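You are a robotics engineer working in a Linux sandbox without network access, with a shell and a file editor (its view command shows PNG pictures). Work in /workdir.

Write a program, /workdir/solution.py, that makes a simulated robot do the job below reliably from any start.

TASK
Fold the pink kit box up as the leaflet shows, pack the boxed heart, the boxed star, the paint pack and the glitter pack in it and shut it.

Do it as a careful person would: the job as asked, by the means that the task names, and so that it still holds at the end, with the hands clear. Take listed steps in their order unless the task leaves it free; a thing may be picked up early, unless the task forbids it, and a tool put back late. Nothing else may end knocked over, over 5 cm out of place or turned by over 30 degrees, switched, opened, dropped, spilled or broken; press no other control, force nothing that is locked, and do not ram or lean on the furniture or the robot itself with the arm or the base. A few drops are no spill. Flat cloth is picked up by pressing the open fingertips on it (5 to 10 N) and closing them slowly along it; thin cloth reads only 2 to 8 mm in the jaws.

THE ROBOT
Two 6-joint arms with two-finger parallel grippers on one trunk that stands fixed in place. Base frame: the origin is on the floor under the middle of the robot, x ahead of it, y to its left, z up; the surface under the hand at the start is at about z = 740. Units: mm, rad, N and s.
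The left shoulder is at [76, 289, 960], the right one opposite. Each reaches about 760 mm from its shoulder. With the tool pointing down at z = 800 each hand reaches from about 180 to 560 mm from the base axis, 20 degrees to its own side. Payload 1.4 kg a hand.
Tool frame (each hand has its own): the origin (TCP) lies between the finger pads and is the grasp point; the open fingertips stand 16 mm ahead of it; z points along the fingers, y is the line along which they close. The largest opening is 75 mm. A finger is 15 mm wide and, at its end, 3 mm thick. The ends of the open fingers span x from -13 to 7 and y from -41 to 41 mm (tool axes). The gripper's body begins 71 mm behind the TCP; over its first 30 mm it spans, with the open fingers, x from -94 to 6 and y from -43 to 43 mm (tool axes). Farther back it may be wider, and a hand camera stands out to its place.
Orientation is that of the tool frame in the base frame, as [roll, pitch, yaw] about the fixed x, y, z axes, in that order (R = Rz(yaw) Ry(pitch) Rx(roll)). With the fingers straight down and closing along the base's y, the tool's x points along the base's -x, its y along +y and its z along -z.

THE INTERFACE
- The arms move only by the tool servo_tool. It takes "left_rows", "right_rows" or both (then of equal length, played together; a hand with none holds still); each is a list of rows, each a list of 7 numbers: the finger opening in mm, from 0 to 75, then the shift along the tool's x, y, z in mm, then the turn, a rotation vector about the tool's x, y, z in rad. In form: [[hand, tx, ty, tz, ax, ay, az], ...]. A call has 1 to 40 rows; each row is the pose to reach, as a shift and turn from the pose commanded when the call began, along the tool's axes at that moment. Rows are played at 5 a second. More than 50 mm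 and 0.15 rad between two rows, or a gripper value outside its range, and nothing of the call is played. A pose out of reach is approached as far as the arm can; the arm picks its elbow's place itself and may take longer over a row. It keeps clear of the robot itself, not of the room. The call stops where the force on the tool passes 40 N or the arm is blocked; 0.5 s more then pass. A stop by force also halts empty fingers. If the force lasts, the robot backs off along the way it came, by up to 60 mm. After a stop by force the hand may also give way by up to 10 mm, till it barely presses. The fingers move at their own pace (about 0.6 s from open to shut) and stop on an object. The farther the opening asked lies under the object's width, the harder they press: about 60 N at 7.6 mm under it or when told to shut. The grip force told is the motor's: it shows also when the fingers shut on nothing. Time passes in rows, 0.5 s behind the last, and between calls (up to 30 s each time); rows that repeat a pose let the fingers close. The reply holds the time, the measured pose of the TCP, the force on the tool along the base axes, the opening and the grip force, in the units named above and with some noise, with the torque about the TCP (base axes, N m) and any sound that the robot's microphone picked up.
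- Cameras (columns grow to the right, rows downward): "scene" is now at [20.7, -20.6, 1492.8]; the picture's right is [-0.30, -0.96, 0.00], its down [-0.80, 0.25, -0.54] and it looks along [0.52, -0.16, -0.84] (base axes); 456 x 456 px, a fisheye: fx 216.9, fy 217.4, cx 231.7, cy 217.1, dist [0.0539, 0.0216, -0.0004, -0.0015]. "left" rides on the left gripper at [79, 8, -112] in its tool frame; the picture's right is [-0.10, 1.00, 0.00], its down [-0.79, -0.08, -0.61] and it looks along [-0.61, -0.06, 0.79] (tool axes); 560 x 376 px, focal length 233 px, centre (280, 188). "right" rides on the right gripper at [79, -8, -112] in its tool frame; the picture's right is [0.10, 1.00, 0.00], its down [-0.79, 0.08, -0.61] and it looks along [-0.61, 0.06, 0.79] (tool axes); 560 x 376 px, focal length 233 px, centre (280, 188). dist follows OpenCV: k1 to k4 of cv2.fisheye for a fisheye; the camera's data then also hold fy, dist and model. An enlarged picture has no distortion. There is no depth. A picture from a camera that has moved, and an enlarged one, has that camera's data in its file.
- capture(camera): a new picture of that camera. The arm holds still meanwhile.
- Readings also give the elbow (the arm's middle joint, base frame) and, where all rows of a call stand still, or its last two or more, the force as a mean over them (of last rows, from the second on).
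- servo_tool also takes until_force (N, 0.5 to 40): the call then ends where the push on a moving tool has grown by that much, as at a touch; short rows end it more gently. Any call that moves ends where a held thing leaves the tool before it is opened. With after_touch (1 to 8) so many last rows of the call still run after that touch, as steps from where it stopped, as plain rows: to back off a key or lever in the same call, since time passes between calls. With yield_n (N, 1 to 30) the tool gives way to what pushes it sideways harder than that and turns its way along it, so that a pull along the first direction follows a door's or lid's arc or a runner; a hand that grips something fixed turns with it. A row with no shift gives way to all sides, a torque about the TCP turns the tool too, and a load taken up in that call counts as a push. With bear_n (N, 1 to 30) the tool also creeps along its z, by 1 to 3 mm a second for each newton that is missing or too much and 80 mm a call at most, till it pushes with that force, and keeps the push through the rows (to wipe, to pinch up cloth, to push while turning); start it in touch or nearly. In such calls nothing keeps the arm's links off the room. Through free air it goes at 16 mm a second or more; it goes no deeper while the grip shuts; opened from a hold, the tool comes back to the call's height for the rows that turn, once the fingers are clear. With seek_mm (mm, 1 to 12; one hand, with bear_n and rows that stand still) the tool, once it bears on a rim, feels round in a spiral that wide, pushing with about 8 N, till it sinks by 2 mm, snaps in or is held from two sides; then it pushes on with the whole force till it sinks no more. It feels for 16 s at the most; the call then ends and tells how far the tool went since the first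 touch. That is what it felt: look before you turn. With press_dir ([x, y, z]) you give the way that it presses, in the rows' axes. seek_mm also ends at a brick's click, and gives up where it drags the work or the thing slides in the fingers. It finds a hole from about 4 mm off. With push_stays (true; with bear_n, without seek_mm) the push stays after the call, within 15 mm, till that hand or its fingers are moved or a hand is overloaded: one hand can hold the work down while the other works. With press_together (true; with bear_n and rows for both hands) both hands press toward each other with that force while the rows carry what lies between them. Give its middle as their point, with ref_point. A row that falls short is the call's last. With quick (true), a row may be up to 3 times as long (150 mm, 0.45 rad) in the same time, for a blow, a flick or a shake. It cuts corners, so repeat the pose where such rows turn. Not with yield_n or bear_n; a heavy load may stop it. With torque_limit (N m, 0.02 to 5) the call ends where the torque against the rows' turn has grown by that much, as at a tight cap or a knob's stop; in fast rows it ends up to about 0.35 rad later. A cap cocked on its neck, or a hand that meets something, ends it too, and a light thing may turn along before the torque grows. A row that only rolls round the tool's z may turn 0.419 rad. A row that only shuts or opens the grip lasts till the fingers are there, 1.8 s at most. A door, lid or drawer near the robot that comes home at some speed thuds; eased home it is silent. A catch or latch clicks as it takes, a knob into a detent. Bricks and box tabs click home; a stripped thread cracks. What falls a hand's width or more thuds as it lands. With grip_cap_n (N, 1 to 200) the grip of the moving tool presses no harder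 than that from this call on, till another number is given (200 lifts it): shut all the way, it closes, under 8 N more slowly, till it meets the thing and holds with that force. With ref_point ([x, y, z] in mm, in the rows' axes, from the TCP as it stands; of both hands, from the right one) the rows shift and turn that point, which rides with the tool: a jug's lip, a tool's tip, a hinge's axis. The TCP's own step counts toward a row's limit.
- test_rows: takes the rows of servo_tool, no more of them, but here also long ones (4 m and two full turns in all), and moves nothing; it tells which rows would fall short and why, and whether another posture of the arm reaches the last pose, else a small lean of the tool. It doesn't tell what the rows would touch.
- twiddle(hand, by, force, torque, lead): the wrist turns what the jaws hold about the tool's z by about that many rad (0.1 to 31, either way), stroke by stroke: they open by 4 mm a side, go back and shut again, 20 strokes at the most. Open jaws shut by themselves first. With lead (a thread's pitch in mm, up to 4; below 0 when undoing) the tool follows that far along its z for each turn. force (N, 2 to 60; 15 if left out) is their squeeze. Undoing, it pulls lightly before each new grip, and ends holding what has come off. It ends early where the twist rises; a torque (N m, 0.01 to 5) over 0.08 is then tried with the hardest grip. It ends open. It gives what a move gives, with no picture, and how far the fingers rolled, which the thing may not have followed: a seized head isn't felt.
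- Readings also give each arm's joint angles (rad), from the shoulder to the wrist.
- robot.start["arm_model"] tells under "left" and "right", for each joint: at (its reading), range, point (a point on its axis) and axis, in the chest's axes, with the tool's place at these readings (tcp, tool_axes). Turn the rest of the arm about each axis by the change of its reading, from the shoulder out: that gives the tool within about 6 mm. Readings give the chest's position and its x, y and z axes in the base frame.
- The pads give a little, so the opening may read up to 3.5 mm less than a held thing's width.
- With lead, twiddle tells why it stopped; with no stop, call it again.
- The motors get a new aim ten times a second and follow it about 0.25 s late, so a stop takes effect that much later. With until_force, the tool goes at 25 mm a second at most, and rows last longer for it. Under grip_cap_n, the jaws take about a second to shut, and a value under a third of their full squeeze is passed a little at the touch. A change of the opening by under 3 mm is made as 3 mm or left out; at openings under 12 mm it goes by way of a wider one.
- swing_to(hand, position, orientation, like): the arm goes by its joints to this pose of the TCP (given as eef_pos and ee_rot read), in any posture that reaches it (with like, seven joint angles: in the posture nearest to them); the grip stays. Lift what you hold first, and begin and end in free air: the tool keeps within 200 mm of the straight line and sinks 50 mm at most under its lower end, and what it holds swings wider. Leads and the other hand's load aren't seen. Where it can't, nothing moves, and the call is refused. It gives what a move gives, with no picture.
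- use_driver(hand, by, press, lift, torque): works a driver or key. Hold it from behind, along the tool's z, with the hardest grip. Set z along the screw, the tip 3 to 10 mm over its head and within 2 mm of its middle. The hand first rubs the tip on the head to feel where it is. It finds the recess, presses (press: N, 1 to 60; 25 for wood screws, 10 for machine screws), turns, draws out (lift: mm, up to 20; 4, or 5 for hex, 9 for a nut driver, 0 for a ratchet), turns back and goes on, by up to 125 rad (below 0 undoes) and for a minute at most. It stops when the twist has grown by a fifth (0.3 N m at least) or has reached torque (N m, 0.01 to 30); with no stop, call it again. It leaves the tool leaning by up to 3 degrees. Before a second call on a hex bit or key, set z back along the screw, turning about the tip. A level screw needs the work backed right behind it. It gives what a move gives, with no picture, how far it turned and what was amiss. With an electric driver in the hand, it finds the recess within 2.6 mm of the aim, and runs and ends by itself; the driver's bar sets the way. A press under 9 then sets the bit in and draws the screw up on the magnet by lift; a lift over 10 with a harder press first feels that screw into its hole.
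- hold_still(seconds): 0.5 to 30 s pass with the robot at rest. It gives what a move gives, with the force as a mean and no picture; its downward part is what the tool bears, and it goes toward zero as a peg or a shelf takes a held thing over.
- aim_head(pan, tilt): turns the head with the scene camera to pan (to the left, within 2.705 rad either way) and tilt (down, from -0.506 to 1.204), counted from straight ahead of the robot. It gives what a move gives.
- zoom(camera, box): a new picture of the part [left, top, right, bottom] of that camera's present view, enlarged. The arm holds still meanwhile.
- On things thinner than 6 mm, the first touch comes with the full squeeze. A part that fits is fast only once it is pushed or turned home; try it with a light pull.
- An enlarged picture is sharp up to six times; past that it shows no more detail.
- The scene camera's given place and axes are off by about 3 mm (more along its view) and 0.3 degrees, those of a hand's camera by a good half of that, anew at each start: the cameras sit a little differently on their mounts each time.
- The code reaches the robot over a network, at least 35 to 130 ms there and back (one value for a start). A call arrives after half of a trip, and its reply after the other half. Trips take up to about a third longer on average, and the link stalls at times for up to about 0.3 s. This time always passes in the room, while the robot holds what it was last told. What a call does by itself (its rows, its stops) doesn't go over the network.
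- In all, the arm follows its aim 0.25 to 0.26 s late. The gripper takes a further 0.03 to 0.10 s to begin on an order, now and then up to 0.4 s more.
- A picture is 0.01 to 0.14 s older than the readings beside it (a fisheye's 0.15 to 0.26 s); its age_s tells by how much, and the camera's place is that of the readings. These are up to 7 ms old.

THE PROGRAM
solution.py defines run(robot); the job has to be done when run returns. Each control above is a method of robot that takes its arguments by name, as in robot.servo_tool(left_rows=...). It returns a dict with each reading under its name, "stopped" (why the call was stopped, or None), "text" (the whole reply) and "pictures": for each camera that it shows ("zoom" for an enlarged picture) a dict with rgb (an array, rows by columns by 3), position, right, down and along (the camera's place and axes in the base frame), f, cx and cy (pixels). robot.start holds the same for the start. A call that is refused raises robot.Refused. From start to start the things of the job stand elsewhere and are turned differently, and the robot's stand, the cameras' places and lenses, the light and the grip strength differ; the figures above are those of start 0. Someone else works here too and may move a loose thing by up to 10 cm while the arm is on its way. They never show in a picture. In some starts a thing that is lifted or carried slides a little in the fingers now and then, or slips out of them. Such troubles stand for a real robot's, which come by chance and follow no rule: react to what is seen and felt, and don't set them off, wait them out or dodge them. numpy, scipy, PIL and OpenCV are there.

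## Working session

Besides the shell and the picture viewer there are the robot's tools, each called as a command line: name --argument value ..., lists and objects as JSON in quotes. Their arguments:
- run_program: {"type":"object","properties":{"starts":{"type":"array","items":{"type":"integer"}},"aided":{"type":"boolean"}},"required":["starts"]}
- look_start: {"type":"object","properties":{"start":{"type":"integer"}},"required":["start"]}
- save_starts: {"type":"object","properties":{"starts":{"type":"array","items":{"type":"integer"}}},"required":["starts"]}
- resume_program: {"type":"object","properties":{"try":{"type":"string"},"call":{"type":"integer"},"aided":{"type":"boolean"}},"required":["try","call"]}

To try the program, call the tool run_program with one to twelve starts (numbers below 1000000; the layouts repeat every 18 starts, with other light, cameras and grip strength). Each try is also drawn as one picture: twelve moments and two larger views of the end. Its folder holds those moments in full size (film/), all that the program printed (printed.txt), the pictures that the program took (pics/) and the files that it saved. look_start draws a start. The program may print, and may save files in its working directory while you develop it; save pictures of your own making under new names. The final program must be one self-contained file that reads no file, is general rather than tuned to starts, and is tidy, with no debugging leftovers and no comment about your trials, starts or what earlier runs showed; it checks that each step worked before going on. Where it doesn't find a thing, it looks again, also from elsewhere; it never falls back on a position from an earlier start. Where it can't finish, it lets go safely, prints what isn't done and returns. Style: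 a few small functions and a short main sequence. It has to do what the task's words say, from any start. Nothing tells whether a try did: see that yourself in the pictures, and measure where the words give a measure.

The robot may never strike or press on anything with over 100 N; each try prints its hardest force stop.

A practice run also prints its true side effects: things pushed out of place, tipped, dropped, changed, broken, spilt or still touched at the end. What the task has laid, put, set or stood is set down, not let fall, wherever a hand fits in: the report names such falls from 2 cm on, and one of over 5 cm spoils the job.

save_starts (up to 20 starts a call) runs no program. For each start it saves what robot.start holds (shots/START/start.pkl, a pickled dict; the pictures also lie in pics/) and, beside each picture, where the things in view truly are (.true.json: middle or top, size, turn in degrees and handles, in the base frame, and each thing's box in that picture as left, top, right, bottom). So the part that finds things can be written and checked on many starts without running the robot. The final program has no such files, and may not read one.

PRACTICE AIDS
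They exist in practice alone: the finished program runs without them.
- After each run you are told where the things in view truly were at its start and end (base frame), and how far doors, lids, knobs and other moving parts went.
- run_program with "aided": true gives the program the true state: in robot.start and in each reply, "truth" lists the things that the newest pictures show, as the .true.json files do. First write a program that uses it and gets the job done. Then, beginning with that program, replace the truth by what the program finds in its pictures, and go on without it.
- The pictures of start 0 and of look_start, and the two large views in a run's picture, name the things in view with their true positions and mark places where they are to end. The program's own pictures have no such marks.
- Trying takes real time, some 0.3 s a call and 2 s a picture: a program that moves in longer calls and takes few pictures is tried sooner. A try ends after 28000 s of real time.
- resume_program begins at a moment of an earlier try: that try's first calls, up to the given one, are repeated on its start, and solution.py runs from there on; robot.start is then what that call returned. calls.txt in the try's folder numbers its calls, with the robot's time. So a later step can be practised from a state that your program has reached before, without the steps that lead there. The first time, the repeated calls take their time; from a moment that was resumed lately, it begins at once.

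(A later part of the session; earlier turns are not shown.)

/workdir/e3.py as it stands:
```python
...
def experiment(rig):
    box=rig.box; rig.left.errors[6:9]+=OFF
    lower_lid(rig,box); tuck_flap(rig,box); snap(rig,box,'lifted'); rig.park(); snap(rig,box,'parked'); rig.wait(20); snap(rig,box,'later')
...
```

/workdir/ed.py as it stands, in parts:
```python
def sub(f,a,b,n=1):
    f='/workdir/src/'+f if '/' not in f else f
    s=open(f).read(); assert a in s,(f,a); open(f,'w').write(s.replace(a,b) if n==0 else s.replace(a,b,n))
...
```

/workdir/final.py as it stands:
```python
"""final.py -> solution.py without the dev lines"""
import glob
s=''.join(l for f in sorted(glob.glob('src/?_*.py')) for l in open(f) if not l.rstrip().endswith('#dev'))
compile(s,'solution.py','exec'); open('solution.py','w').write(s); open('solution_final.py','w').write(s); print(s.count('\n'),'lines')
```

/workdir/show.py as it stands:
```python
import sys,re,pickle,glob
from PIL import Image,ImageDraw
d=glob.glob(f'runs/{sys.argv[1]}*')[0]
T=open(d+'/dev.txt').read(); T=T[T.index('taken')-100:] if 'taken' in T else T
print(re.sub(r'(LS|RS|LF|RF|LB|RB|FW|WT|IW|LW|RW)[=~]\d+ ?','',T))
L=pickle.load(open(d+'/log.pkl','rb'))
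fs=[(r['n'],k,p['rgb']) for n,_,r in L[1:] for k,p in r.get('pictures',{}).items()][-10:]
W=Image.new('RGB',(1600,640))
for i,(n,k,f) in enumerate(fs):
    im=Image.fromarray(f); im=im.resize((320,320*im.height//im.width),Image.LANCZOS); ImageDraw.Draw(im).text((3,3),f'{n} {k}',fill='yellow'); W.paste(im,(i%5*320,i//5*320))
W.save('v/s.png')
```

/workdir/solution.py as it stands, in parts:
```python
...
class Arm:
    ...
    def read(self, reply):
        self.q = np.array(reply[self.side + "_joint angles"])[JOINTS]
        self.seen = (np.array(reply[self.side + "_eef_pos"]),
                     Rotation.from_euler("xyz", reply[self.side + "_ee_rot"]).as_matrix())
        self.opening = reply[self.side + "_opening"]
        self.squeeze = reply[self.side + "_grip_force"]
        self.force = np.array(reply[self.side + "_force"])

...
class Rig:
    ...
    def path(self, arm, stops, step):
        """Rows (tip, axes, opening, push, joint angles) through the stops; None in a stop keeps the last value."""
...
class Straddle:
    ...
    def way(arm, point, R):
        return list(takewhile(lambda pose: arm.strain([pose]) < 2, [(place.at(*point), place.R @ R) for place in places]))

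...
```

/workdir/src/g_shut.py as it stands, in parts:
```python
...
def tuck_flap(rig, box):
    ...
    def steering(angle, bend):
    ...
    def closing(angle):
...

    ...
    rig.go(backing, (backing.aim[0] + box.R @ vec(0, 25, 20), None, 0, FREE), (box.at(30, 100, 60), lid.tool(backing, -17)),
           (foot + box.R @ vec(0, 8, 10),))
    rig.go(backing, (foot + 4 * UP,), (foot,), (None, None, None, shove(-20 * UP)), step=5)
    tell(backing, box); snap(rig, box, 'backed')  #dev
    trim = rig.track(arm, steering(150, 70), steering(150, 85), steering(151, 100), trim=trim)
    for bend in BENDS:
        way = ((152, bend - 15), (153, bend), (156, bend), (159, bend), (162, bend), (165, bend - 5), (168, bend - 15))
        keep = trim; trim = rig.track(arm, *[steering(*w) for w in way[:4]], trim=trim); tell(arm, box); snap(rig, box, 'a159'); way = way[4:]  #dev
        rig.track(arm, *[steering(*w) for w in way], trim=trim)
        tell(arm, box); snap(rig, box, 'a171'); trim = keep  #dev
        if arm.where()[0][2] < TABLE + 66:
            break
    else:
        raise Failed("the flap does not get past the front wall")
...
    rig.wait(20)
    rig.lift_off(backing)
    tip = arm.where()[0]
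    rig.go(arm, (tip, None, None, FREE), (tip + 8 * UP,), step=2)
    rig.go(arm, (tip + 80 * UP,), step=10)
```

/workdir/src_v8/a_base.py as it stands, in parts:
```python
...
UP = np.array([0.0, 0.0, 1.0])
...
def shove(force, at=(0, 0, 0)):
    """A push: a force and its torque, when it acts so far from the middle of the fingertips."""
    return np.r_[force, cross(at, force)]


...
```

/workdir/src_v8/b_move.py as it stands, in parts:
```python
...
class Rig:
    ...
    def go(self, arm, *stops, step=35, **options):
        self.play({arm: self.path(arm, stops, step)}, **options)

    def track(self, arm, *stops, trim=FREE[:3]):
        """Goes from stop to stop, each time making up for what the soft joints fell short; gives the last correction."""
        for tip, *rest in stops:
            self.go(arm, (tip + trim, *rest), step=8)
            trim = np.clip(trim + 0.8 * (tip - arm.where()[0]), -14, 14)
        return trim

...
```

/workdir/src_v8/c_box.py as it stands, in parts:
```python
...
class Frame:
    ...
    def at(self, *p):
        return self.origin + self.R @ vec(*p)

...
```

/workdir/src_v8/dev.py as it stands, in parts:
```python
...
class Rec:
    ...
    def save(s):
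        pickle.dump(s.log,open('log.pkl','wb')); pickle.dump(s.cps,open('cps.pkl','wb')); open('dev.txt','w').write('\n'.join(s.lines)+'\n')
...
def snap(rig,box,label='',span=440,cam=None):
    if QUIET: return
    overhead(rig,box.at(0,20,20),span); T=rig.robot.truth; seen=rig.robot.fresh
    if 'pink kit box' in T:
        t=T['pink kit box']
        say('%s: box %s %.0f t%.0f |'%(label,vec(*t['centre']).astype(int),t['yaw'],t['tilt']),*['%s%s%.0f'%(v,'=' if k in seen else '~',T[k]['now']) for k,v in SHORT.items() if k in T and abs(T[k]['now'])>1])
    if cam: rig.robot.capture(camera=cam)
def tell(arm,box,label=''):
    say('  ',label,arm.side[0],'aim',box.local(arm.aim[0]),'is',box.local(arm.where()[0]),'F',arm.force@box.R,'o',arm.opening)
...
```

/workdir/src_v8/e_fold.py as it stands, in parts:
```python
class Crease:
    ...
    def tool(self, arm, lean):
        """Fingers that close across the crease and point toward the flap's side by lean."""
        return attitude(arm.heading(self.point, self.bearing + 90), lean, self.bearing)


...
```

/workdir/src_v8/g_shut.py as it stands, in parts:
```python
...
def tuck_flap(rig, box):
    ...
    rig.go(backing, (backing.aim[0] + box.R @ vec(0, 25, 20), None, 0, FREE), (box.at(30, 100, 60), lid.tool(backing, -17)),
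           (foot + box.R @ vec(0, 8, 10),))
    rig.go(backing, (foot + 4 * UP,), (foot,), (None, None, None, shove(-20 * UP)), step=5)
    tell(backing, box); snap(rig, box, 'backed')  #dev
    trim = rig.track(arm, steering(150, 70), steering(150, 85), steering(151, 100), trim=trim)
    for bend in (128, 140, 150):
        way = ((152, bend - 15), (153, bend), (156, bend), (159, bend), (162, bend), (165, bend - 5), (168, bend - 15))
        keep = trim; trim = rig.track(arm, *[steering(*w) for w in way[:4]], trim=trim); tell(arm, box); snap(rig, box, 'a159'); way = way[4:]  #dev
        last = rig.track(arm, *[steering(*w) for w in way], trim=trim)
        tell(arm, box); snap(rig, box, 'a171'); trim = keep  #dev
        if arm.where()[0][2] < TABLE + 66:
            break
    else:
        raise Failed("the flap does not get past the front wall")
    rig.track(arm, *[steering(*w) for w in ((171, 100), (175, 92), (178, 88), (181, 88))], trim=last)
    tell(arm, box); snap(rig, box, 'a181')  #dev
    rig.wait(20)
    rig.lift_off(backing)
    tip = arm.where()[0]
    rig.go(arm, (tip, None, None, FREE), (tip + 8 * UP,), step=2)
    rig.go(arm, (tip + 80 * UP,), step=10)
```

View /workdir/v/s.png

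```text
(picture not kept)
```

```bash
cd /workdir && python3 - <<'EOF'
from ed import *
sub('g_shut.py','''lid.at(angle, 88, 1.3) + 16 * front.out, front.tool(arm, 0), 30, shove(-3 * UP)''','''lid.at(angle, 88, 1.3) + 18 * front.out, front.tool(arm, 0), 34, shove(-3 * UP)''')
sub('g_shut.py','''    last = rig.track(arm, closing(170), trim=last); tell(arm, box); snap(rig, box, 'upright', cam='left')  #dev
    rig.track(arm, *map(closing, (170, 174, 178, 181)), trim=last)
''','''    rig.go(arm, closing(168), step=8); tell(arm, box); snap(rig, box, 'upright', cam='left')  #dev
    rig.track(arm, *map(closing, (168, 173, 177, 180, 181)))
''')
sub('g_shut.py','''        last = rig.track(arm, *[steering(*w) for w in way], trim=trim)''','''        rig.track(arm, *[steering(*w) for w in way], trim=trim)''')
sub('g_shut.py','''    tell(arm, box); snap(rig, box, 'a181')  #dev''','''    tell(arm, box); snap(rig, box, 'a181', cam='left')  #dev''')
EOF
sed -i 's/^BENDS=.*/BENDS=(140,150)/; s/^OFF=.*/OFF=vec(0,4,3)/' e3.py; sed -n '/^def tuck_flap/,$p' src/g_shut.py; python3 build.py e3.py shut 052_start15 packed
```

```text
def tuck_flap(rig, box):
    """The left fingers straddle the flap's crease and steer its tip in, while the right ones back the box.
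    Then the left hand turns upright and pushes on the lid alone, or its fingertip would be wedged in with the flap."""
    def steering(angle, bend):
        along, normal = lid.axes(angle + bend)
        on_flap, on_lid = lid.at(angle, 113.5) + 24 * along - 1.3 * normal, lid.at(angle, 88, 1.3)
        on_flap[2] = max(on_flap[2], TABLE + 49)
        across = on_lid - on_flap
        lean = np.degrees(np.arcsin(unit(across)[2]))
        force = np.clip((bend - 53) / 10, 0, 4) * normal + np.interp(angle, [163, 168], [1, 4]) * lid.axes(angle)[1]
        return (on_flap + on_lid) / 2, front.tool(arm, -max(lean, 5)), np.linalg.norm(across), shove(force)

    def closing(angle):
        return lid.at(angle, 88, 1.3) + 18 * front.out, front.tool(arm, 0), 34, shove(-3 * UP)

    arm, backing = rig.arms
    lid, front = Crease(box, 30, 61.5, 90, 113.5, 47.3), Crease(box, 30, -61.5, -90, 45)
    tip, R, opening, _ = steering(148, 55)
    rig.go(arm, (tip + box.R @ vec(0, -50, 35), R, opening, FREE), (tip + 15 * UP,))
    trim = rig.track(arm, (tip + 8 * UP,), (tip + 3 * UP,), steering(149, 56))
    tell(arm, box); snap(rig, box, 'taken')  #dev
    foot = box.at(30, 65, 0)
    rig.go(backing, (backing.aim[0] + box.R @ vec(0, 25, 20), None, 0, FREE), (box.at(30, 100, 60), lid.tool(backing, -17)),
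           (foot + box.R @ vec(0, 8, 10),))
    rig.go(backing, (foot + 4 * UP,), (foot,), (None, None, None, shove(-20 * UP)), step=5)
    tell(backing, box); snap(rig, box, 'backed')  #dev
    trim = rig.track(arm, steering(150, 70), steering(150, 85), steering(151, 100), trim=trim)
    for bend in BENDS:
        way = ((152, bend - 15), (153, bend), (156, bend), (159, bend), (162, bend), (165, bend - 5), (168, bend - 15))
        keep = trim; trim = rig.track(arm, *[steering(*w) for w in way[:4]], trim=trim); tell(arm, box); snap(rig, box, 'a159'); way = way[4:]  #dev
        rig.track(arm, *[steering(*w) for w in way], trim=trim)
        tell(arm, box); snap(rig, box, 'a171'); trim = keep  #dev
        if arm.where()[0][2] < TABLE + 66:
            break
    else:
        raise Failed("the flap does not get past the front wall")
    rig.go(arm, closing(168), step=8); tell(arm, box); snap(rig, box, 'upright', cam='left')  #dev
    rig.track(arm, *map(closing, (168, 173, 177, 180, 181)))
    tell(arm, box); snap(rig, box, 'a181', cam='left')  #dev
    rig.wait(20)
    rig.lift_off(backing)
    tip = arm.where()[0]
    rig.go(arm, (tip, None, None, FREE), (tip + 8 * UP,), step=2)
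    rig.go(arm, (tip + 80 * UP,), step=10)
resume at call 491
```

resume_program --try "052_start15" --call 491 --aided true

```text
start 15: the program ran to its end; ended at 1262 s after 52 calls; force stops 0; side effects: none; picture: runs/063_start15/film.png
truly, at the start (base frame, mm): pink kit box middle [451.0, 178.0, 741.0], turned -69.0 degrees; boxed heart middle [317.0, 328.0, 748.0], turned 168.0 degrees; pink kit box inside top [453.0, 179.0, 743.0], turned -69.0 degrees; boxed star middle [529.0, 428.0, 748.0], turned 49.0 degrees; paint pack middle [322.0, -116.0, 748.0], turned -161.0 degrees; glitter pack middle [491.0, -28.0, 748.0], turned 86.0 degrees; pink kit box left front ear middle [331.0, 248.0, 741.0], turned to -0.0 degrees (shut 90.0, open 0.0); pink kit box right front ear middle [410.0, 45.0, 741.0], turned to -0.0 degrees (shut 90.0, open 0.0); pink kit box inner wall middle [325.0, 129.0, 741.0], turned to 0.0 degrees (shut 90.0, open 0.0); pink kit box left side middle [412.0, 280.0, 741.0], turned to 0.0 degrees (shut 90.0, open 0.0); pink kit box wall top middle [349.0, 138.0, 741.0], turned to -0.0 degrees (shut 90.0, open 0.0); pink kit box front wall middle [373.0, 147.0, 741.0], turned to -0.0 degrees (shut 90.0, open 0.0); pink kit box left back ear middle [490.0, 310.0, 741.0], turned to 0.0 degrees (shut 90.0, open 0.0); pink kit box right side middle [491.0, 76.0, 741.0], turned to 0.0 degrees (shut 90.0, open 0.0); pink kit box back wall middle [530.0, 209.0, 741.0], turned to -0.0 degrees (shut 90.0, open 0.0); pink kit box left lid wing middle [570.0, 330.0, 741.0], turned to 0.0 degrees (shut 90.0, open 0.0)
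truly, at the end (base frame, mm): pink kit box middle [368.0, 4.0, 741.0], turned 171.0 degrees; end wall middle [338.0, -530.0, 762.0], turned -87.0 degrees; end wall middle [408.0, -530.0, 762.0], turned -93.0 degrees; long wall middle [488.0, -515.0, 762.0], turned -92.0 degrees; pink kit box right front ear middle [320.0, 71.0, 764.0], turned to 89.6 degrees (shut 90.0, open 0.0); pink kit box wall top middle [377.0, 62.0, 787.0], turned to 87.7 degrees (shut 90.0, open 0.0); pink kit box front wall middle [377.0, 65.0, 764.0], turned to 89.3 degrees (shut 90.0, open 0.0); pink kit box back wall middle [358.0, -58.0, 764.0], turned to 87.1 degrees (shut 90.0, open 0.0); pink kit box lid flap middle [376.0, 54.0, 772.0], turned to 88.2 degrees (shut 90.0, open 0.0); pink kit box inner wall middle [376.0, 58.0, 765.0], turned to 91.4 degrees (shut 90.0, open 0.0); pink kit box right back ear middle [298.0, -44.0, 764.0], turned to 89.3 degrees (shut 90.0, open 0.0); long wall middle [558.0, -515.0, 762.0], turned -88.0 degrees; pink kit box right lid wing middle [288.0, 13.0, 772.0], turned to 97.8 degrees (shut 90.0, open 0.0); pink kit box right side middle [282.0, 18.0, 764.0], turned to 89.7 degrees (shut 90.0, open 0.0); pink kit box lid middle [367.0, -3.0, 788.0], turned to 91.0 degrees (shut 90.0, open 0.0); pink kit box left lid wing middle [446.0, -12.0, 772.0], turned to 98.1 degrees (shut 90.0, open 0.0)
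truly, parts that move: pink kit box left front ear turns from 90 (shut) to 0 (open) degrees: -0 at the start, -0 to -0 on the way, -0 at the end; pink kit box right front ear turns from 90 (shut) to 0 (open) degrees: -0 at the start, -0 to 89.6 on the way, 89.6 at the end; pink kit box inner wall turns from 90 (shut) to 0 (open) degrees: 0 at the start, 0 to 91.4 on the way, 91.4 at the end; pink kit box left side turns from 90 (shut) to 0 (open) degrees: 0 at the start, 0 to 89 on the way, 89 at the end; pink kit box wall top turns from 90 (shut) to 0 (open) degrees: -0 at the start, -0 to 87.7 on the way, 87.7 at the end; pink kit box front wall turns from 90 (shut) to 0 (open) degrees: -0 at the start, -0 to 89.3 on the way, 89.3 at the end; pink kit box left back ear turns from 90 (shut) to 0 (open) degrees: 0 at the start, 0 to 90.1 on the way, 89.3 at the end; pink kit box right side turns from 90 (shut) to 0 (open) degrees: 0 at the start, 0 to 89.8 on the way, 89.7 at the end
```

```bash
cd /workdir && python3 show.py $(ls runs | tail -1)
```

```text
98 FL=50
[508]     l aim [ 33.8 -36.8  89.7] is [ 30.9 -39.8  92.3] F [ 0.3 -1.4  2.3] o 45.4
[509] taken: box [368   3 741] 172 t0 | BW=90 LID=63 FL=59
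[511]     r aim [30. 65.  0.] is [28.6 65.2  4.4] F [ 0.5  0.7 24.4] o 0.0
[512] backed: box [368   3 741] 172 t0 | BW=90 LID=63 FL=59
[519]     l aim [ 23.3 -23.3  64.4] is [ 29.1 -20.1  77.1] F [ 0.5 -3.7  2.1] o 19.4
[520] a159: box [369  -2 741] 172 t0 | BW=86 LID=74 FL=138
[523]     l aim [ 27.1 -42.4  44.4] is [ 25.7 -29.2  58.6] F [-0.9  0.1  4.5] o 24.8
[524] a171: box [369  -2 741] 172 t0 | BW=89 LID=81 FL=124
[525]     l aim [ 30.  -42.3  66.9] is [ 27.5 -38.4  64.3] F [ 1.6 -1.5 -0.7] o 33.8
[526] upright: box [369   3 741] 171 t0 | BW=87 LID=85 FL=92
[532]     l aim [ 37.  -51.1  43.1] is [ 28.7 -43.2  54.7] F [-2.9  3.   8.3] o 33.8
[533] a181: box [368   4 742] 171 t0 | BW=89 LID=91 FL=89
[539] lifted: box [368   4 741] 171 t0 | BW=87 LID=91 FL=88
[541] parked: box [368   4 741] 171 t0 | BW=87 LID~91 FL=88
[543] later: box [368   4 741] 171 t0 | BW=87 LID~91 FL=88
[543] DONE
[543] t=202
```

View /workdir/v/s.png

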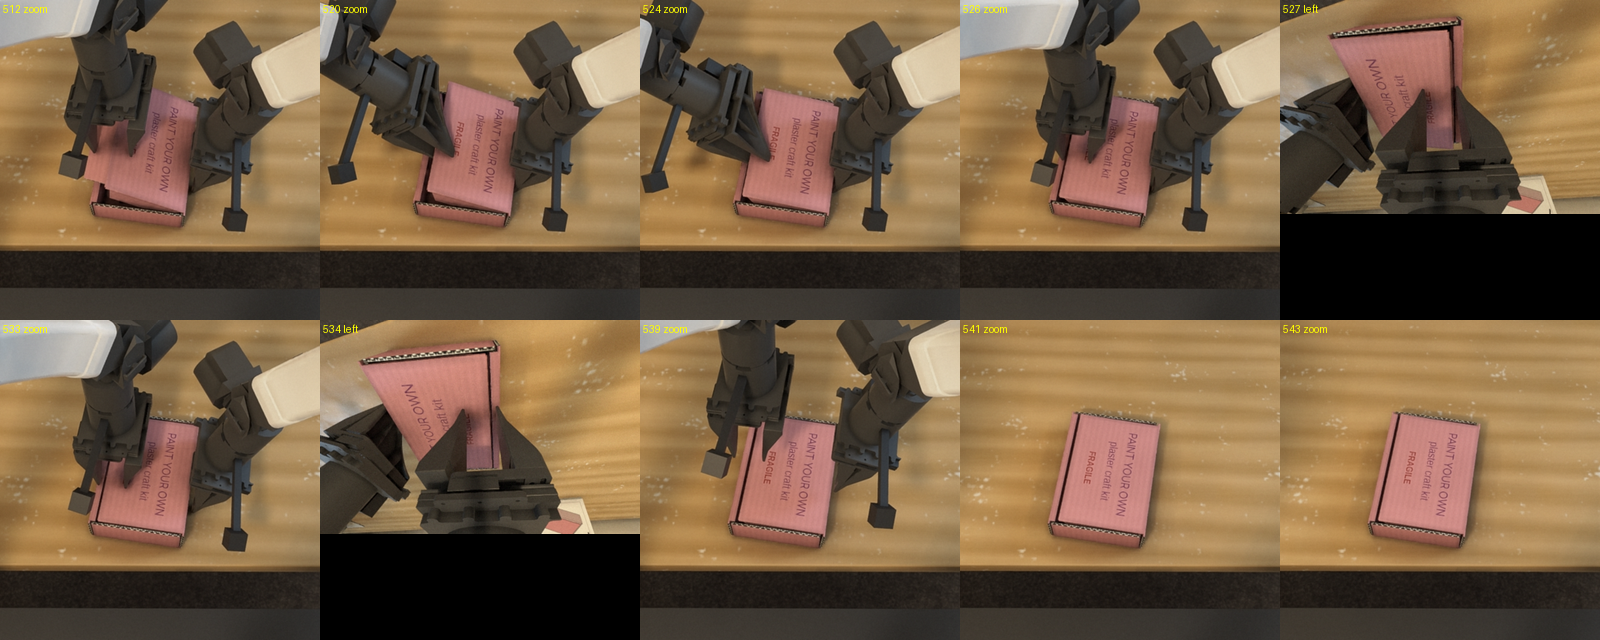

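```bash
cd /workdir && sed -i 's/for bend in BENDS:/for bend in (128, 140, 150):/' src/g_shut.py && sed -i 's/^OFF=.*/OFF=vec(0,-4,-4)/' e3.py && python3 build.py e3.py shut 052_start15 packed
```

```text
resume at call 491
```

resume_program --try "052_start15" --call 491 --aided true

```text
start 15: the program ran to its end; ended at 1275 s after 70 calls; force stops 0; side effects: none; picture: runs/064_start15/film.png
truly, at the start (base frame, mm): pink kit box middle [451.0, 178.0, 741.0], turned -69.0 degrees; boxed heart middle [317.0, 328.0, 748.0], turned 168.0 degrees; pink kit box inside top [453.0, 179.0, 743.0], turned -69.0 degrees; boxed star middle [529.0, 428.0, 748.0], turned 49.0 degrees; paint pack middle [322.0, -116.0, 748.0], turned -161.0 degrees; glitter pack middle [491.0, -28.0, 748.0], turned 86.0 degrees; pink kit box left front ear middle [331.0, 248.0, 741.0], turned to -0.0 degrees (shut 90.0, open 0.0); pink kit box right front ear middle [410.0, 45.0, 741.0], turned to -0.0 degrees (shut 90.0, open 0.0); pink kit box inner wall middle [325.0, 129.0, 741.0], turned to 0.0 degrees (shut 90.0, open 0.0); pink kit box left side middle [412.0, 280.0, 741.0], turned to 0.0 degrees (shut 90.0, open 0.0); pink kit box wall top middle [349.0, 138.0, 741.0], turned to -0.0 degrees (shut 90.0, open 0.0); pink kit box front wall middle [373.0, 147.0, 741.0], turned to -0.0 degrees (shut 90.0, open 0.0); pink kit box left back ear middle [490.0, 310.0, 741.0], turned to 0.0 degrees (shut 90.0, open 0.0); pink kit box right side middle [491.0, 76.0, 741.0], turned to 0.0 degrees (shut 90.0, open 0.0); pink kit box back wall middle [530.0, 209.0, 741.0], turned to -0.0 degrees (shut 90.0, open 0.0); pink kit box left lid wing middle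 [570.0, 330.0, 741.0], turned to 0.0 degrees (shut 90.0, open 0.0)
truly, at the end (base frame, mm): pink kit box middle [365.0, 5.0, 741.0], turned 171.0 degrees; pink kit box inside top [365.0, 3.0, 743.0], turned 171.0 degrees; end wall middle [338.0, -530.0, 762.0], turned -87.0 degrees; end wall middle [408.0, -530.0, 762.0], turned -93.0 degrees; long wall middle [488.0, -515.0, 762.0], turned -92.0 degrees; pink kit box wall top middle [374.0, 63.0, 787.0], turned to 87.8 degrees (shut 90.0, open 0.0); pink kit box back wall middle [356.0, -57.0, 764.0], turned to 87.2 degrees (shut 90.0, open 0.0); pink kit box right back ear middle [296.0, -44.0, 764.0], turned to 89.4 degrees (shut 90.0, open 0.0); pink kit box front wall middle [375.0, 66.0, 764.0], turned to 89.3 degrees (shut 90.0, open 0.0); pink kit box inner wall middle [374.0, 59.0, 765.0], turned to 91.3 degrees (shut 90.0, open 0.0); pink kit box lid flap middle [373.0, 55.0, 768.0], turned to 86.4 degrees (shut 90.0, open 0.0); long wall middle [558.0, -515.0, 762.0], turned -88.0 degrees; pink kit box right side middle [280.0, 18.0, 764.0], turned to 89.7 degrees (shut 90.0, open 0.0); pink kit box lid middle [364.0, -2.0, 786.0], turned to 93.1 degrees (shut 90.0, open 0.0); pink kit box right lid wing middle [286.0, 13.0, 770.0], turned to 97.4 degrees (shut 90.0, open 0.0); pink kit box left lid wing middle [444.0, -12.0, 770.0], turned to 97.5 degrees (shut 90.0, open 0.0)
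truly, parts that move: pink kit box left front ear turns from 90 (shut) to 0 (open) degrees: -0 at the start, -0 to -0 on the way, -0 at the end; pink kit box right front ear turns from 90 (shut) to 0 (open) degrees: -0 at the start, -0 to -0 on the way, -0 at the end; pink kit box inner wall turns from 90 (shut) to 0 (open) degrees: 0 at the start, 0 to 91.4 on the way, 91.3 at the end; pink kit box left side turns from 90 (shut) to 0 (open) degrees: 0 at the start, 0 to 89.1 on the way, 89 at the end; pink kit box wall top turns from 90 (shut) to 0 (open) degrees: -0 at the start, -0 to 87.8 on the way, 87.8 at the end; pink kit box front wall turns from 90 (shut) to 0 (open) degrees: -0 at the start, -0 to 89.4 on the way, 89.3 at the end; pink kit box left back ear turns from 90 (shut) to 0 (open) degrees: 0 at the start, 0 to 90.1 on the way, 89.3 at the end; pink kit box right side turns from 90 (shut) to 0 (open) degrees: 0 at the start, 0 to 89.8 on the way, 89.7 at the end
```

```bash
cd /workdir && python3 show.py $(ls runs | tail -1)
```

```text
98 FL=50
[508]     l aim [ 31.6 -36.3  91.6] is [ 30.1 -38.3  95.2] F [ 1.1 -0.5  2.6] o 45.4
[509] taken: box [369   3 741] 172 t0 | BW=90 LID=58 FL=52
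[511]     r aim [30. 65.  0.] is [28.8 66.2  4. ] F [-0.8 -0.3 25.7] o 0.0
[512] backed: box [369   3 741] 172 t0 | BW=90 LID=58 FL=52
[519]     l aim [ 23.2 -33.7  64. ] is [ 31.8 -30.3  72.6] F [ 2.4 -3.7  2.6] o 23.8
[520] a159: box [368  -2 741] 172 t0 | BW=87 LID=74 FL=84
[523]     l aim [ 18.9 -40.4  43.9] is [ 30.3 -31.1  69.6] F [ 3.8 -5.5 11.3] o 27.0
[524] a171: box [368  -2 741] 172 t0 | BW=87 LID=74 FL=83
[528]     l aim [ 29.5 -29.2  62.5] is [ 28.1 -29.1  74.3] F [ 1.  -3.7  2.9] o 19.4
[529] a159: box [368  -2 741] 172 t0 | BW=87 LID=74 FL=91
[532]     l aim [ 34.  -34.   43.9] is [ 27.9 -28.3  70.4] F [ 3.  -6.   8.3] o 23.0
[533] a171: box [368  -2 741] 172 t0 | BW=87 LID=74 FL=94
[537]     l aim [ 31.3 -25.5  61.3] is [ 25.5 -28.9  73.9] F [ 0.2 -7.6  5.5] o 15.8
[538] a159: box [368  -2 741] 172 t0 | BW=87 LID=75 FL=94
[541]     l aim [ 41.3 -24.6  53.2] is [ 30.4 -28.5  55.8] F [-2.4 -5.7  4. ] o 21.2
[542] a171: box [368  -2 741] 172 t0 | BW=87 LID=83 FL=98
[543]     l aim [ 30.  -42.3  66.9] is [ 32.7 -43.3  62.2] F [ 3.1 -1.1  0.8] o 34.2
[544] upright: box [365   5 741] 171 t0 | BW=86 LID=84 FL=92
[550]     l aim [ 26.1 -44.9  48.7] is [ 31.1 -45.   47.5] F [ 1.4 -1.2  1. ] o 34.2
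[551] a181: box [365   5 741] 171 t0 | BW=87 LID=93 FL=87
[557] lifted: box [365   5 741] 171 t0 | BW=87 LID=93 FL=86
[559] parked: box [365   5 741] 171 t0 | BW=87 LID~93 FL=86
[561] later: box [365   5 741] 171 t0 | BW=87 LID~93 FL=86
[561] DONE
[561] t=279
```

```bash
cd /workdir && sed -i 's/for bend in (128, 140, 150):/for bend in (130, 145, 158):/' src/g_shut.py && python3 final.py && awk 'length>125{print FILENAME":"FNR": "length": "$0}' solution.py; python3 - <<'EOF'
import glob,os,json
from PIL import Image,ImageDraw
def hands(d): return sorted((int(os.path.basename(f).split('_')[0]),f) for f in glob.glob(d+'/pics/*.png') if ('left' in f or 'right' in f))
for d in ('058_start1001','058_start1009','058_start1011','059_start1018','059_start1022'):
    print(d,[n for n,f in hands('runs/'+d) if n>47])
EOF
```

```text
1327 lines
solution.py:388: 128:     """A block to pack: its size, key and mean tint, its place in the box and the way the fingers are turned to put it there."""
solution.py:459: 128:         """For each pixel, how much it looks like an item: -1 for table or card, 0.2 for white or grey, 1 for a vivid colour."""
solution.py:462: 129:         return 0.6 * np.clip((odd - 0.06 - 0.3 * np.maximum(cv2.dilate(odd, np.ones((5, 5))), 0.25)) / 0.08, -1, 1) + 0.4 * vivid
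solution.py:565: 128:     for x, y, _ in [p for p in places if 150 < p[0] < 720 and abs(p[1]) < 560 and np.linalg.norm(p - item.origin) < within][:5]:
solution.py:582: 127:     """Finds the item with the head, first on the whole table and then from close by; failing that, with the hands' cameras."""
solution.py:821: 129:     rig.go(arm, *[(tip, R, min(75, ask + min(20, 4 * k)), push) for k, (tip, R, ask, push) in enumerate(back, 1 if hold else 5)],
solution.py:948: 131:     """One fingertip leads the inner wall round to this angle, a little outward as it passes the ears; the other backs the wall."""
solution.py:961: 127:     """Rolls the front wall's inner wall over the ears and squeezes its tabs into their slots; the other hand pins the base."""
solution.py:980: 126:             rig.go(arm, (None, None, 0), (box.at(0, -58, 12), None, 0, shove(-28 * UP)), (None,), (None,), grip_cap_n=squeeze)
solution.py:993: 130:     """How a hand holds an item: the fingertips' place and the tool's axes in the item's frame, and the width between the pads."""
solution.py:1090: 128:     """A bare spot near the item and out of the blank's way. Glare tints the wood, so if there is none, more tint is allowed."""
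058_start1001 [59, 368, 389, 410, 430, 444, 459]
058_start1009 [53, 75, 96, 111, 131, 431, 452, 472, 493]
058_start1011 [54, 76, 97, 433, 454, 474, 487, 507]
059_start1018 [54, 69, 90, 113, 426, 446, 467, 487]
059_start1022 [54, 75, 98, 407, 427, 448, 473, 493]
```

```bash
cd /workdir && python3 - <<'EOF'
import glob,os
from PIL import Image,ImageDraw
W=Image.new('RGB',(1600,4*270))
for r,(d,a,b) in enumerate((('058_start1001',430,444),('058_start1009',96,111),('058_start1011',474,487),('059_start1018',54,69))):
    fs=sorted((int(os.path.basename(f).split('_')[0]),f) for f in glob.glob(f'runs/{d}/pics/*.png'))
    ns=[n for n,f in fs]
    pick=[fs[ns.index(a)-1],fs[ns.index(a)],fs[ns.index(b)-1],fs[ns.index(b)]]
    for c,(n,f) in enumerate(pick):
        im=Image.open(f); im=im.resize((268*im.width//im.height,268)); ImageDraw.Draw(im).text((3,3),f'{d[4:]} {n}',fill='yellow'); W.paste(im,(400*c,270*r))
W.save('v/s.png')
EOF
```

```text
(no output)
```

View /workdir/v/s.png

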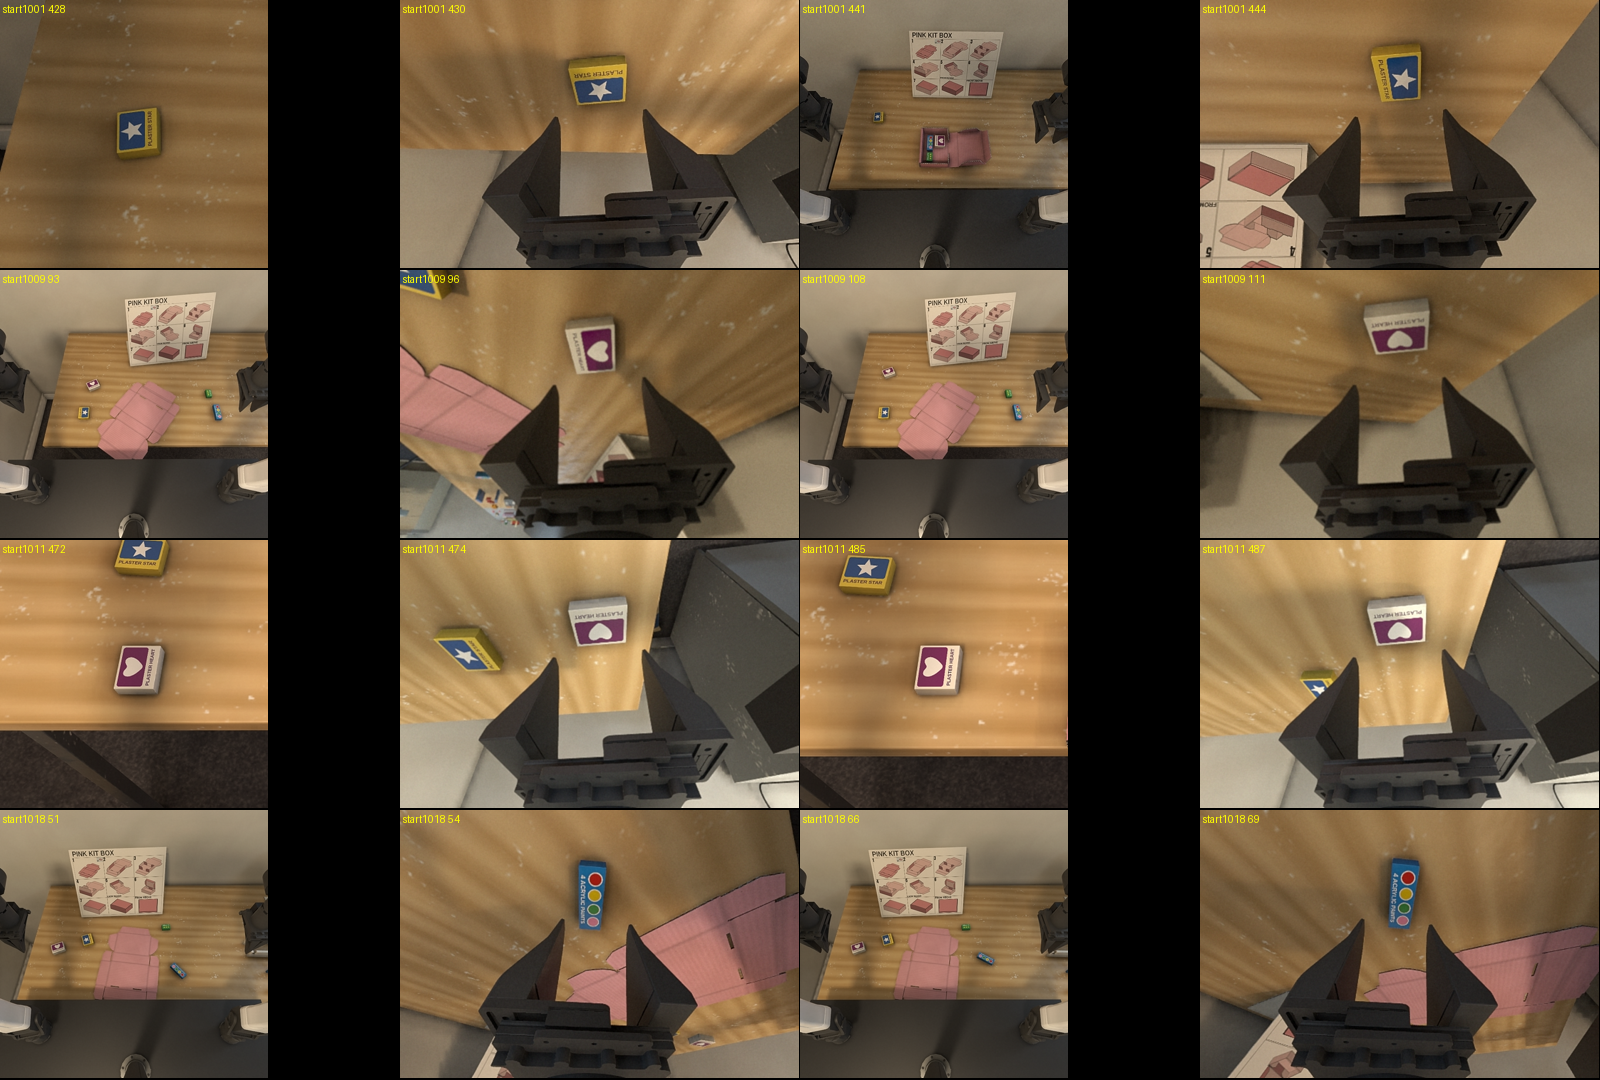

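```bash
cd /workdir && python3 - <<'EOF'
import glob
def rep(a,b):
    hit=[f for f in glob.glob('src/?_*.py') if a in open(f).read()]
    assert len(hit)==1,(a,hit)
    s=open(hit[0]).read(); open(hit[0],'w').write(s.replace(a,b))
rep('"""A block to pack: its size, key and mean tint, its place in the box and the way the fingers are turned to put it there."""',
    '"""A block to pack: its size, key and mean tint, its place in the box and how the fingers are turned there."""')
rep('"""For each pixel, how much it looks like an item: -1 for table or card, 0.2 for white or grey, 1 for a vivid colour."""',
    '"""How much each pixel looks like an item: -1 for table or card, 0.2 for white or grey, 1 for a vivid colour."""')
rep('''        return 0.6 * np.clip((odd - 0.06 - 0.3 * np.maximum(cv2.dilate(odd, np.ones((5, 5))), 0.25)) / 0.08, -1, 1) + 0.4 * vivid
''','''        nearby = np.maximum(cv2.dilate(odd, np.ones((5, 5))), 0.25)
        return 0.6 * np.clip((odd - 0.06 - 0.3 * nearby) / 0.08, -1, 1) + 0.4 * vivid
''')
rep('''    for x, y, _ in [p for p in places if 150 < p[0] < 720 and abs(p[1]) < 560 and np.linalg.norm(p - item.origin) < within][:5]:
''','''    places = [p for p in places if 150 < p[0] < 720 and abs(p[1]) < 560 and np.linalg.norm(p - item.origin) < within]
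    for x, y, _ in places[:5]:
''')
rep('''"""Finds the item with the head, first on the whole table and then from close by; failing that, with the hands' cameras."""''',
    '''"""Finds the item with the head, on the whole table and then from close by; failing that, with a hand's camera."""''')
rep('''    rig.go(arm, *[(tip, R, min(75, ask + min(20, 4 * k)), push) for k, (tip, R, ask, push) in enumerate(back, 1 if hold else 5)],
           grip_cap_n=200)
''','''    rig.go(arm, *[(tip, R, min(75, ask + min(20, 4 * k)), push)
                  for k, (tip, R, ask, push) in enumerate(back, 1 if hold else 5)], grip_cap_n=200)
''')
rep('"""One fingertip leads the inner wall round to this angle, a little outward as it passes the ears; the other backs the wall."""',
    '"""One fingertip leads the inner wall round to this angle, swerving round the ears; the other backs the wall."""')
rep('''"""Rolls the front wall's inner wall over the ears and squeezes its tabs into their slots; the other hand pins the base."""''',
    '''"""Rolls the inner wall over the ears and squeezes its tabs into their slots; the other hand pins the base."""''')
rep('''            rig.go(arm, (None, None, 0), (box.at(0, -58, 12), None, 0, shove(-28 * UP)), (None,), (None,), grip_cap_n=squeeze)
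''','''            rig.go(arm, (None, None, 0), (box.at(0, -58, 12), None, 0, shove(-28 * UP)), (None,), (None,),
                   grip_cap_n=squeeze)
''')
rep('''"""How a hand holds an item: the fingertips' place and the tool's axes in the item's frame, and the width between the pads."""''',
    '''"""How a hand holds an item: the fingertips' place and the tool's axes in the item's frame, and the gripped width."""''')
rep('''"""A bare spot near the item and out of the blank's way. Glare tints the wood, so if there is none, more tint is allowed."""''',
    '''"""A bare spot near the item and out of the blank's way; if there is none, more tint is put down to glare."""''')
EOF
python3 final.py && awk 'length>125' solution.py; python3 - <<'EOF'
import ast
t=ast.parse(open('/workdir/solution.py').read())
used={n.id for n in ast.walk(t) if isinstance(n,ast.Name) and isinstance(n.ctx,ast.Load)}|{n.attr for n in ast.walk(t) if isinstance(n,ast.Attribute)}
for n in ast.walk(t):
    if isinstance(n,(ast.Import,ast.ImportFrom)):
        for a in n.names:
            if (a.asname or a.name) not in used: print('unused import',a.name)
    if isinstance(n,(ast.FunctionDef,ast.ClassDef)) and n.name not in used and not n.name.startswith('__'): print('unused',n.name)
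    if isinstance(n,ast.Name) and isinstance(n.ctx,ast.Store) and n.id not in used and n.id!='_': print('unused var',n.id,n.lineno)
EOF
diff solution_v8.py solution.py | grep -c '^[<>]'; sed -n '/^def tuck_flap/,/^def attempt/p' solution.py; grep -n "open(\|#dev\|truth" solution.py
```

```text
1330 lines
unused run
39
def tuck_flap(rig, box):
    """The left fingers straddle the flap's crease and steer its tip in, while the right ones back the box.
    Then the left hand turns upright and pushes on the lid alone, or its fingertip would be wedged in with the flap."""
    def steering(angle, bend):
        along, normal = lid.axes(angle + bend)
        on_flap, on_lid = lid.at(angle, 113.5) + 24 * along - 1.3 * normal, lid.at(angle, 88, 1.3)
        on_flap[2] = max(on_flap[2], TABLE + 49)
        across = on_lid - on_flap
        lean = np.degrees(np.arcsin(unit(across)[2]))
        force = np.clip((bend - 53) / 10, 0, 4) * normal + np.interp(angle, [163, 168], [1, 4]) * lid.axes(angle)[1]
        return (on_flap + on_lid) / 2, front.tool(arm, -max(lean, 5)), np.linalg.norm(across), shove(force)

    def closing(angle):
        return lid.at(angle, 88, 1.3) + 18 * front.out, front.tool(arm, 0), 34, shove(-3 * UP)

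    arm, backing = rig.arms
    lid, front = Crease(box, 30, 61.5, 90, 113.5, 47.3), Crease(box, 30, -61.5, -90, 45)
    tip, R, opening, _ = steering(148, 55)
    rig.go(arm, (tip + box.R @ vec(0, -50, 35), R, opening, FREE), (tip + 15 * UP,))
    trim = rig.track(arm, (tip + 8 * UP,), (tip + 3 * UP,), steering(149, 56))
    foot = box.at(30, 65, 0)
    rig.go(backing, (backing.aim[0] + box.R @ vec(0, 25, 20), None, 0, FREE), (box.at(30, 100, 60), lid.tool(backing, -17)),
           (foot + box.R @ vec(0, 8, 10),))
    rig.go(backing, (foot + 4 * UP,), (foot,), (None, None, None, shove(-20 * UP)), step=5)
    trim = rig.track(arm, steering(150, 70), steering(150, 85), steering(151, 100), trim=trim)
    for bend in (130, 145, 158):
        way = ((152, bend - 15), (153, bend), (156, bend), (159, bend), (162, bend), (165, bend - 5), (168, bend - 15))
        rig.track(arm, *[steering(*w) for w in way], trim=trim)
        if arm.where()[0][2] < TABLE + 66:
            break
    else:
        raise Failed("the flap does not get past the front wall")
    rig.track(arm, *map(closing, (168, 173, 177, 180, 181)))
    rig.wait(20)
    rig.lift_off(backing)
    tip = arm.where()[0]
    rig.go(arm, (tip, None, None, FREE), (tip + 8 * UP,), step=2)
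    rig.go(arm, (tip + 80 * UP,), step=10)


def attempt(rig, task, step):
```

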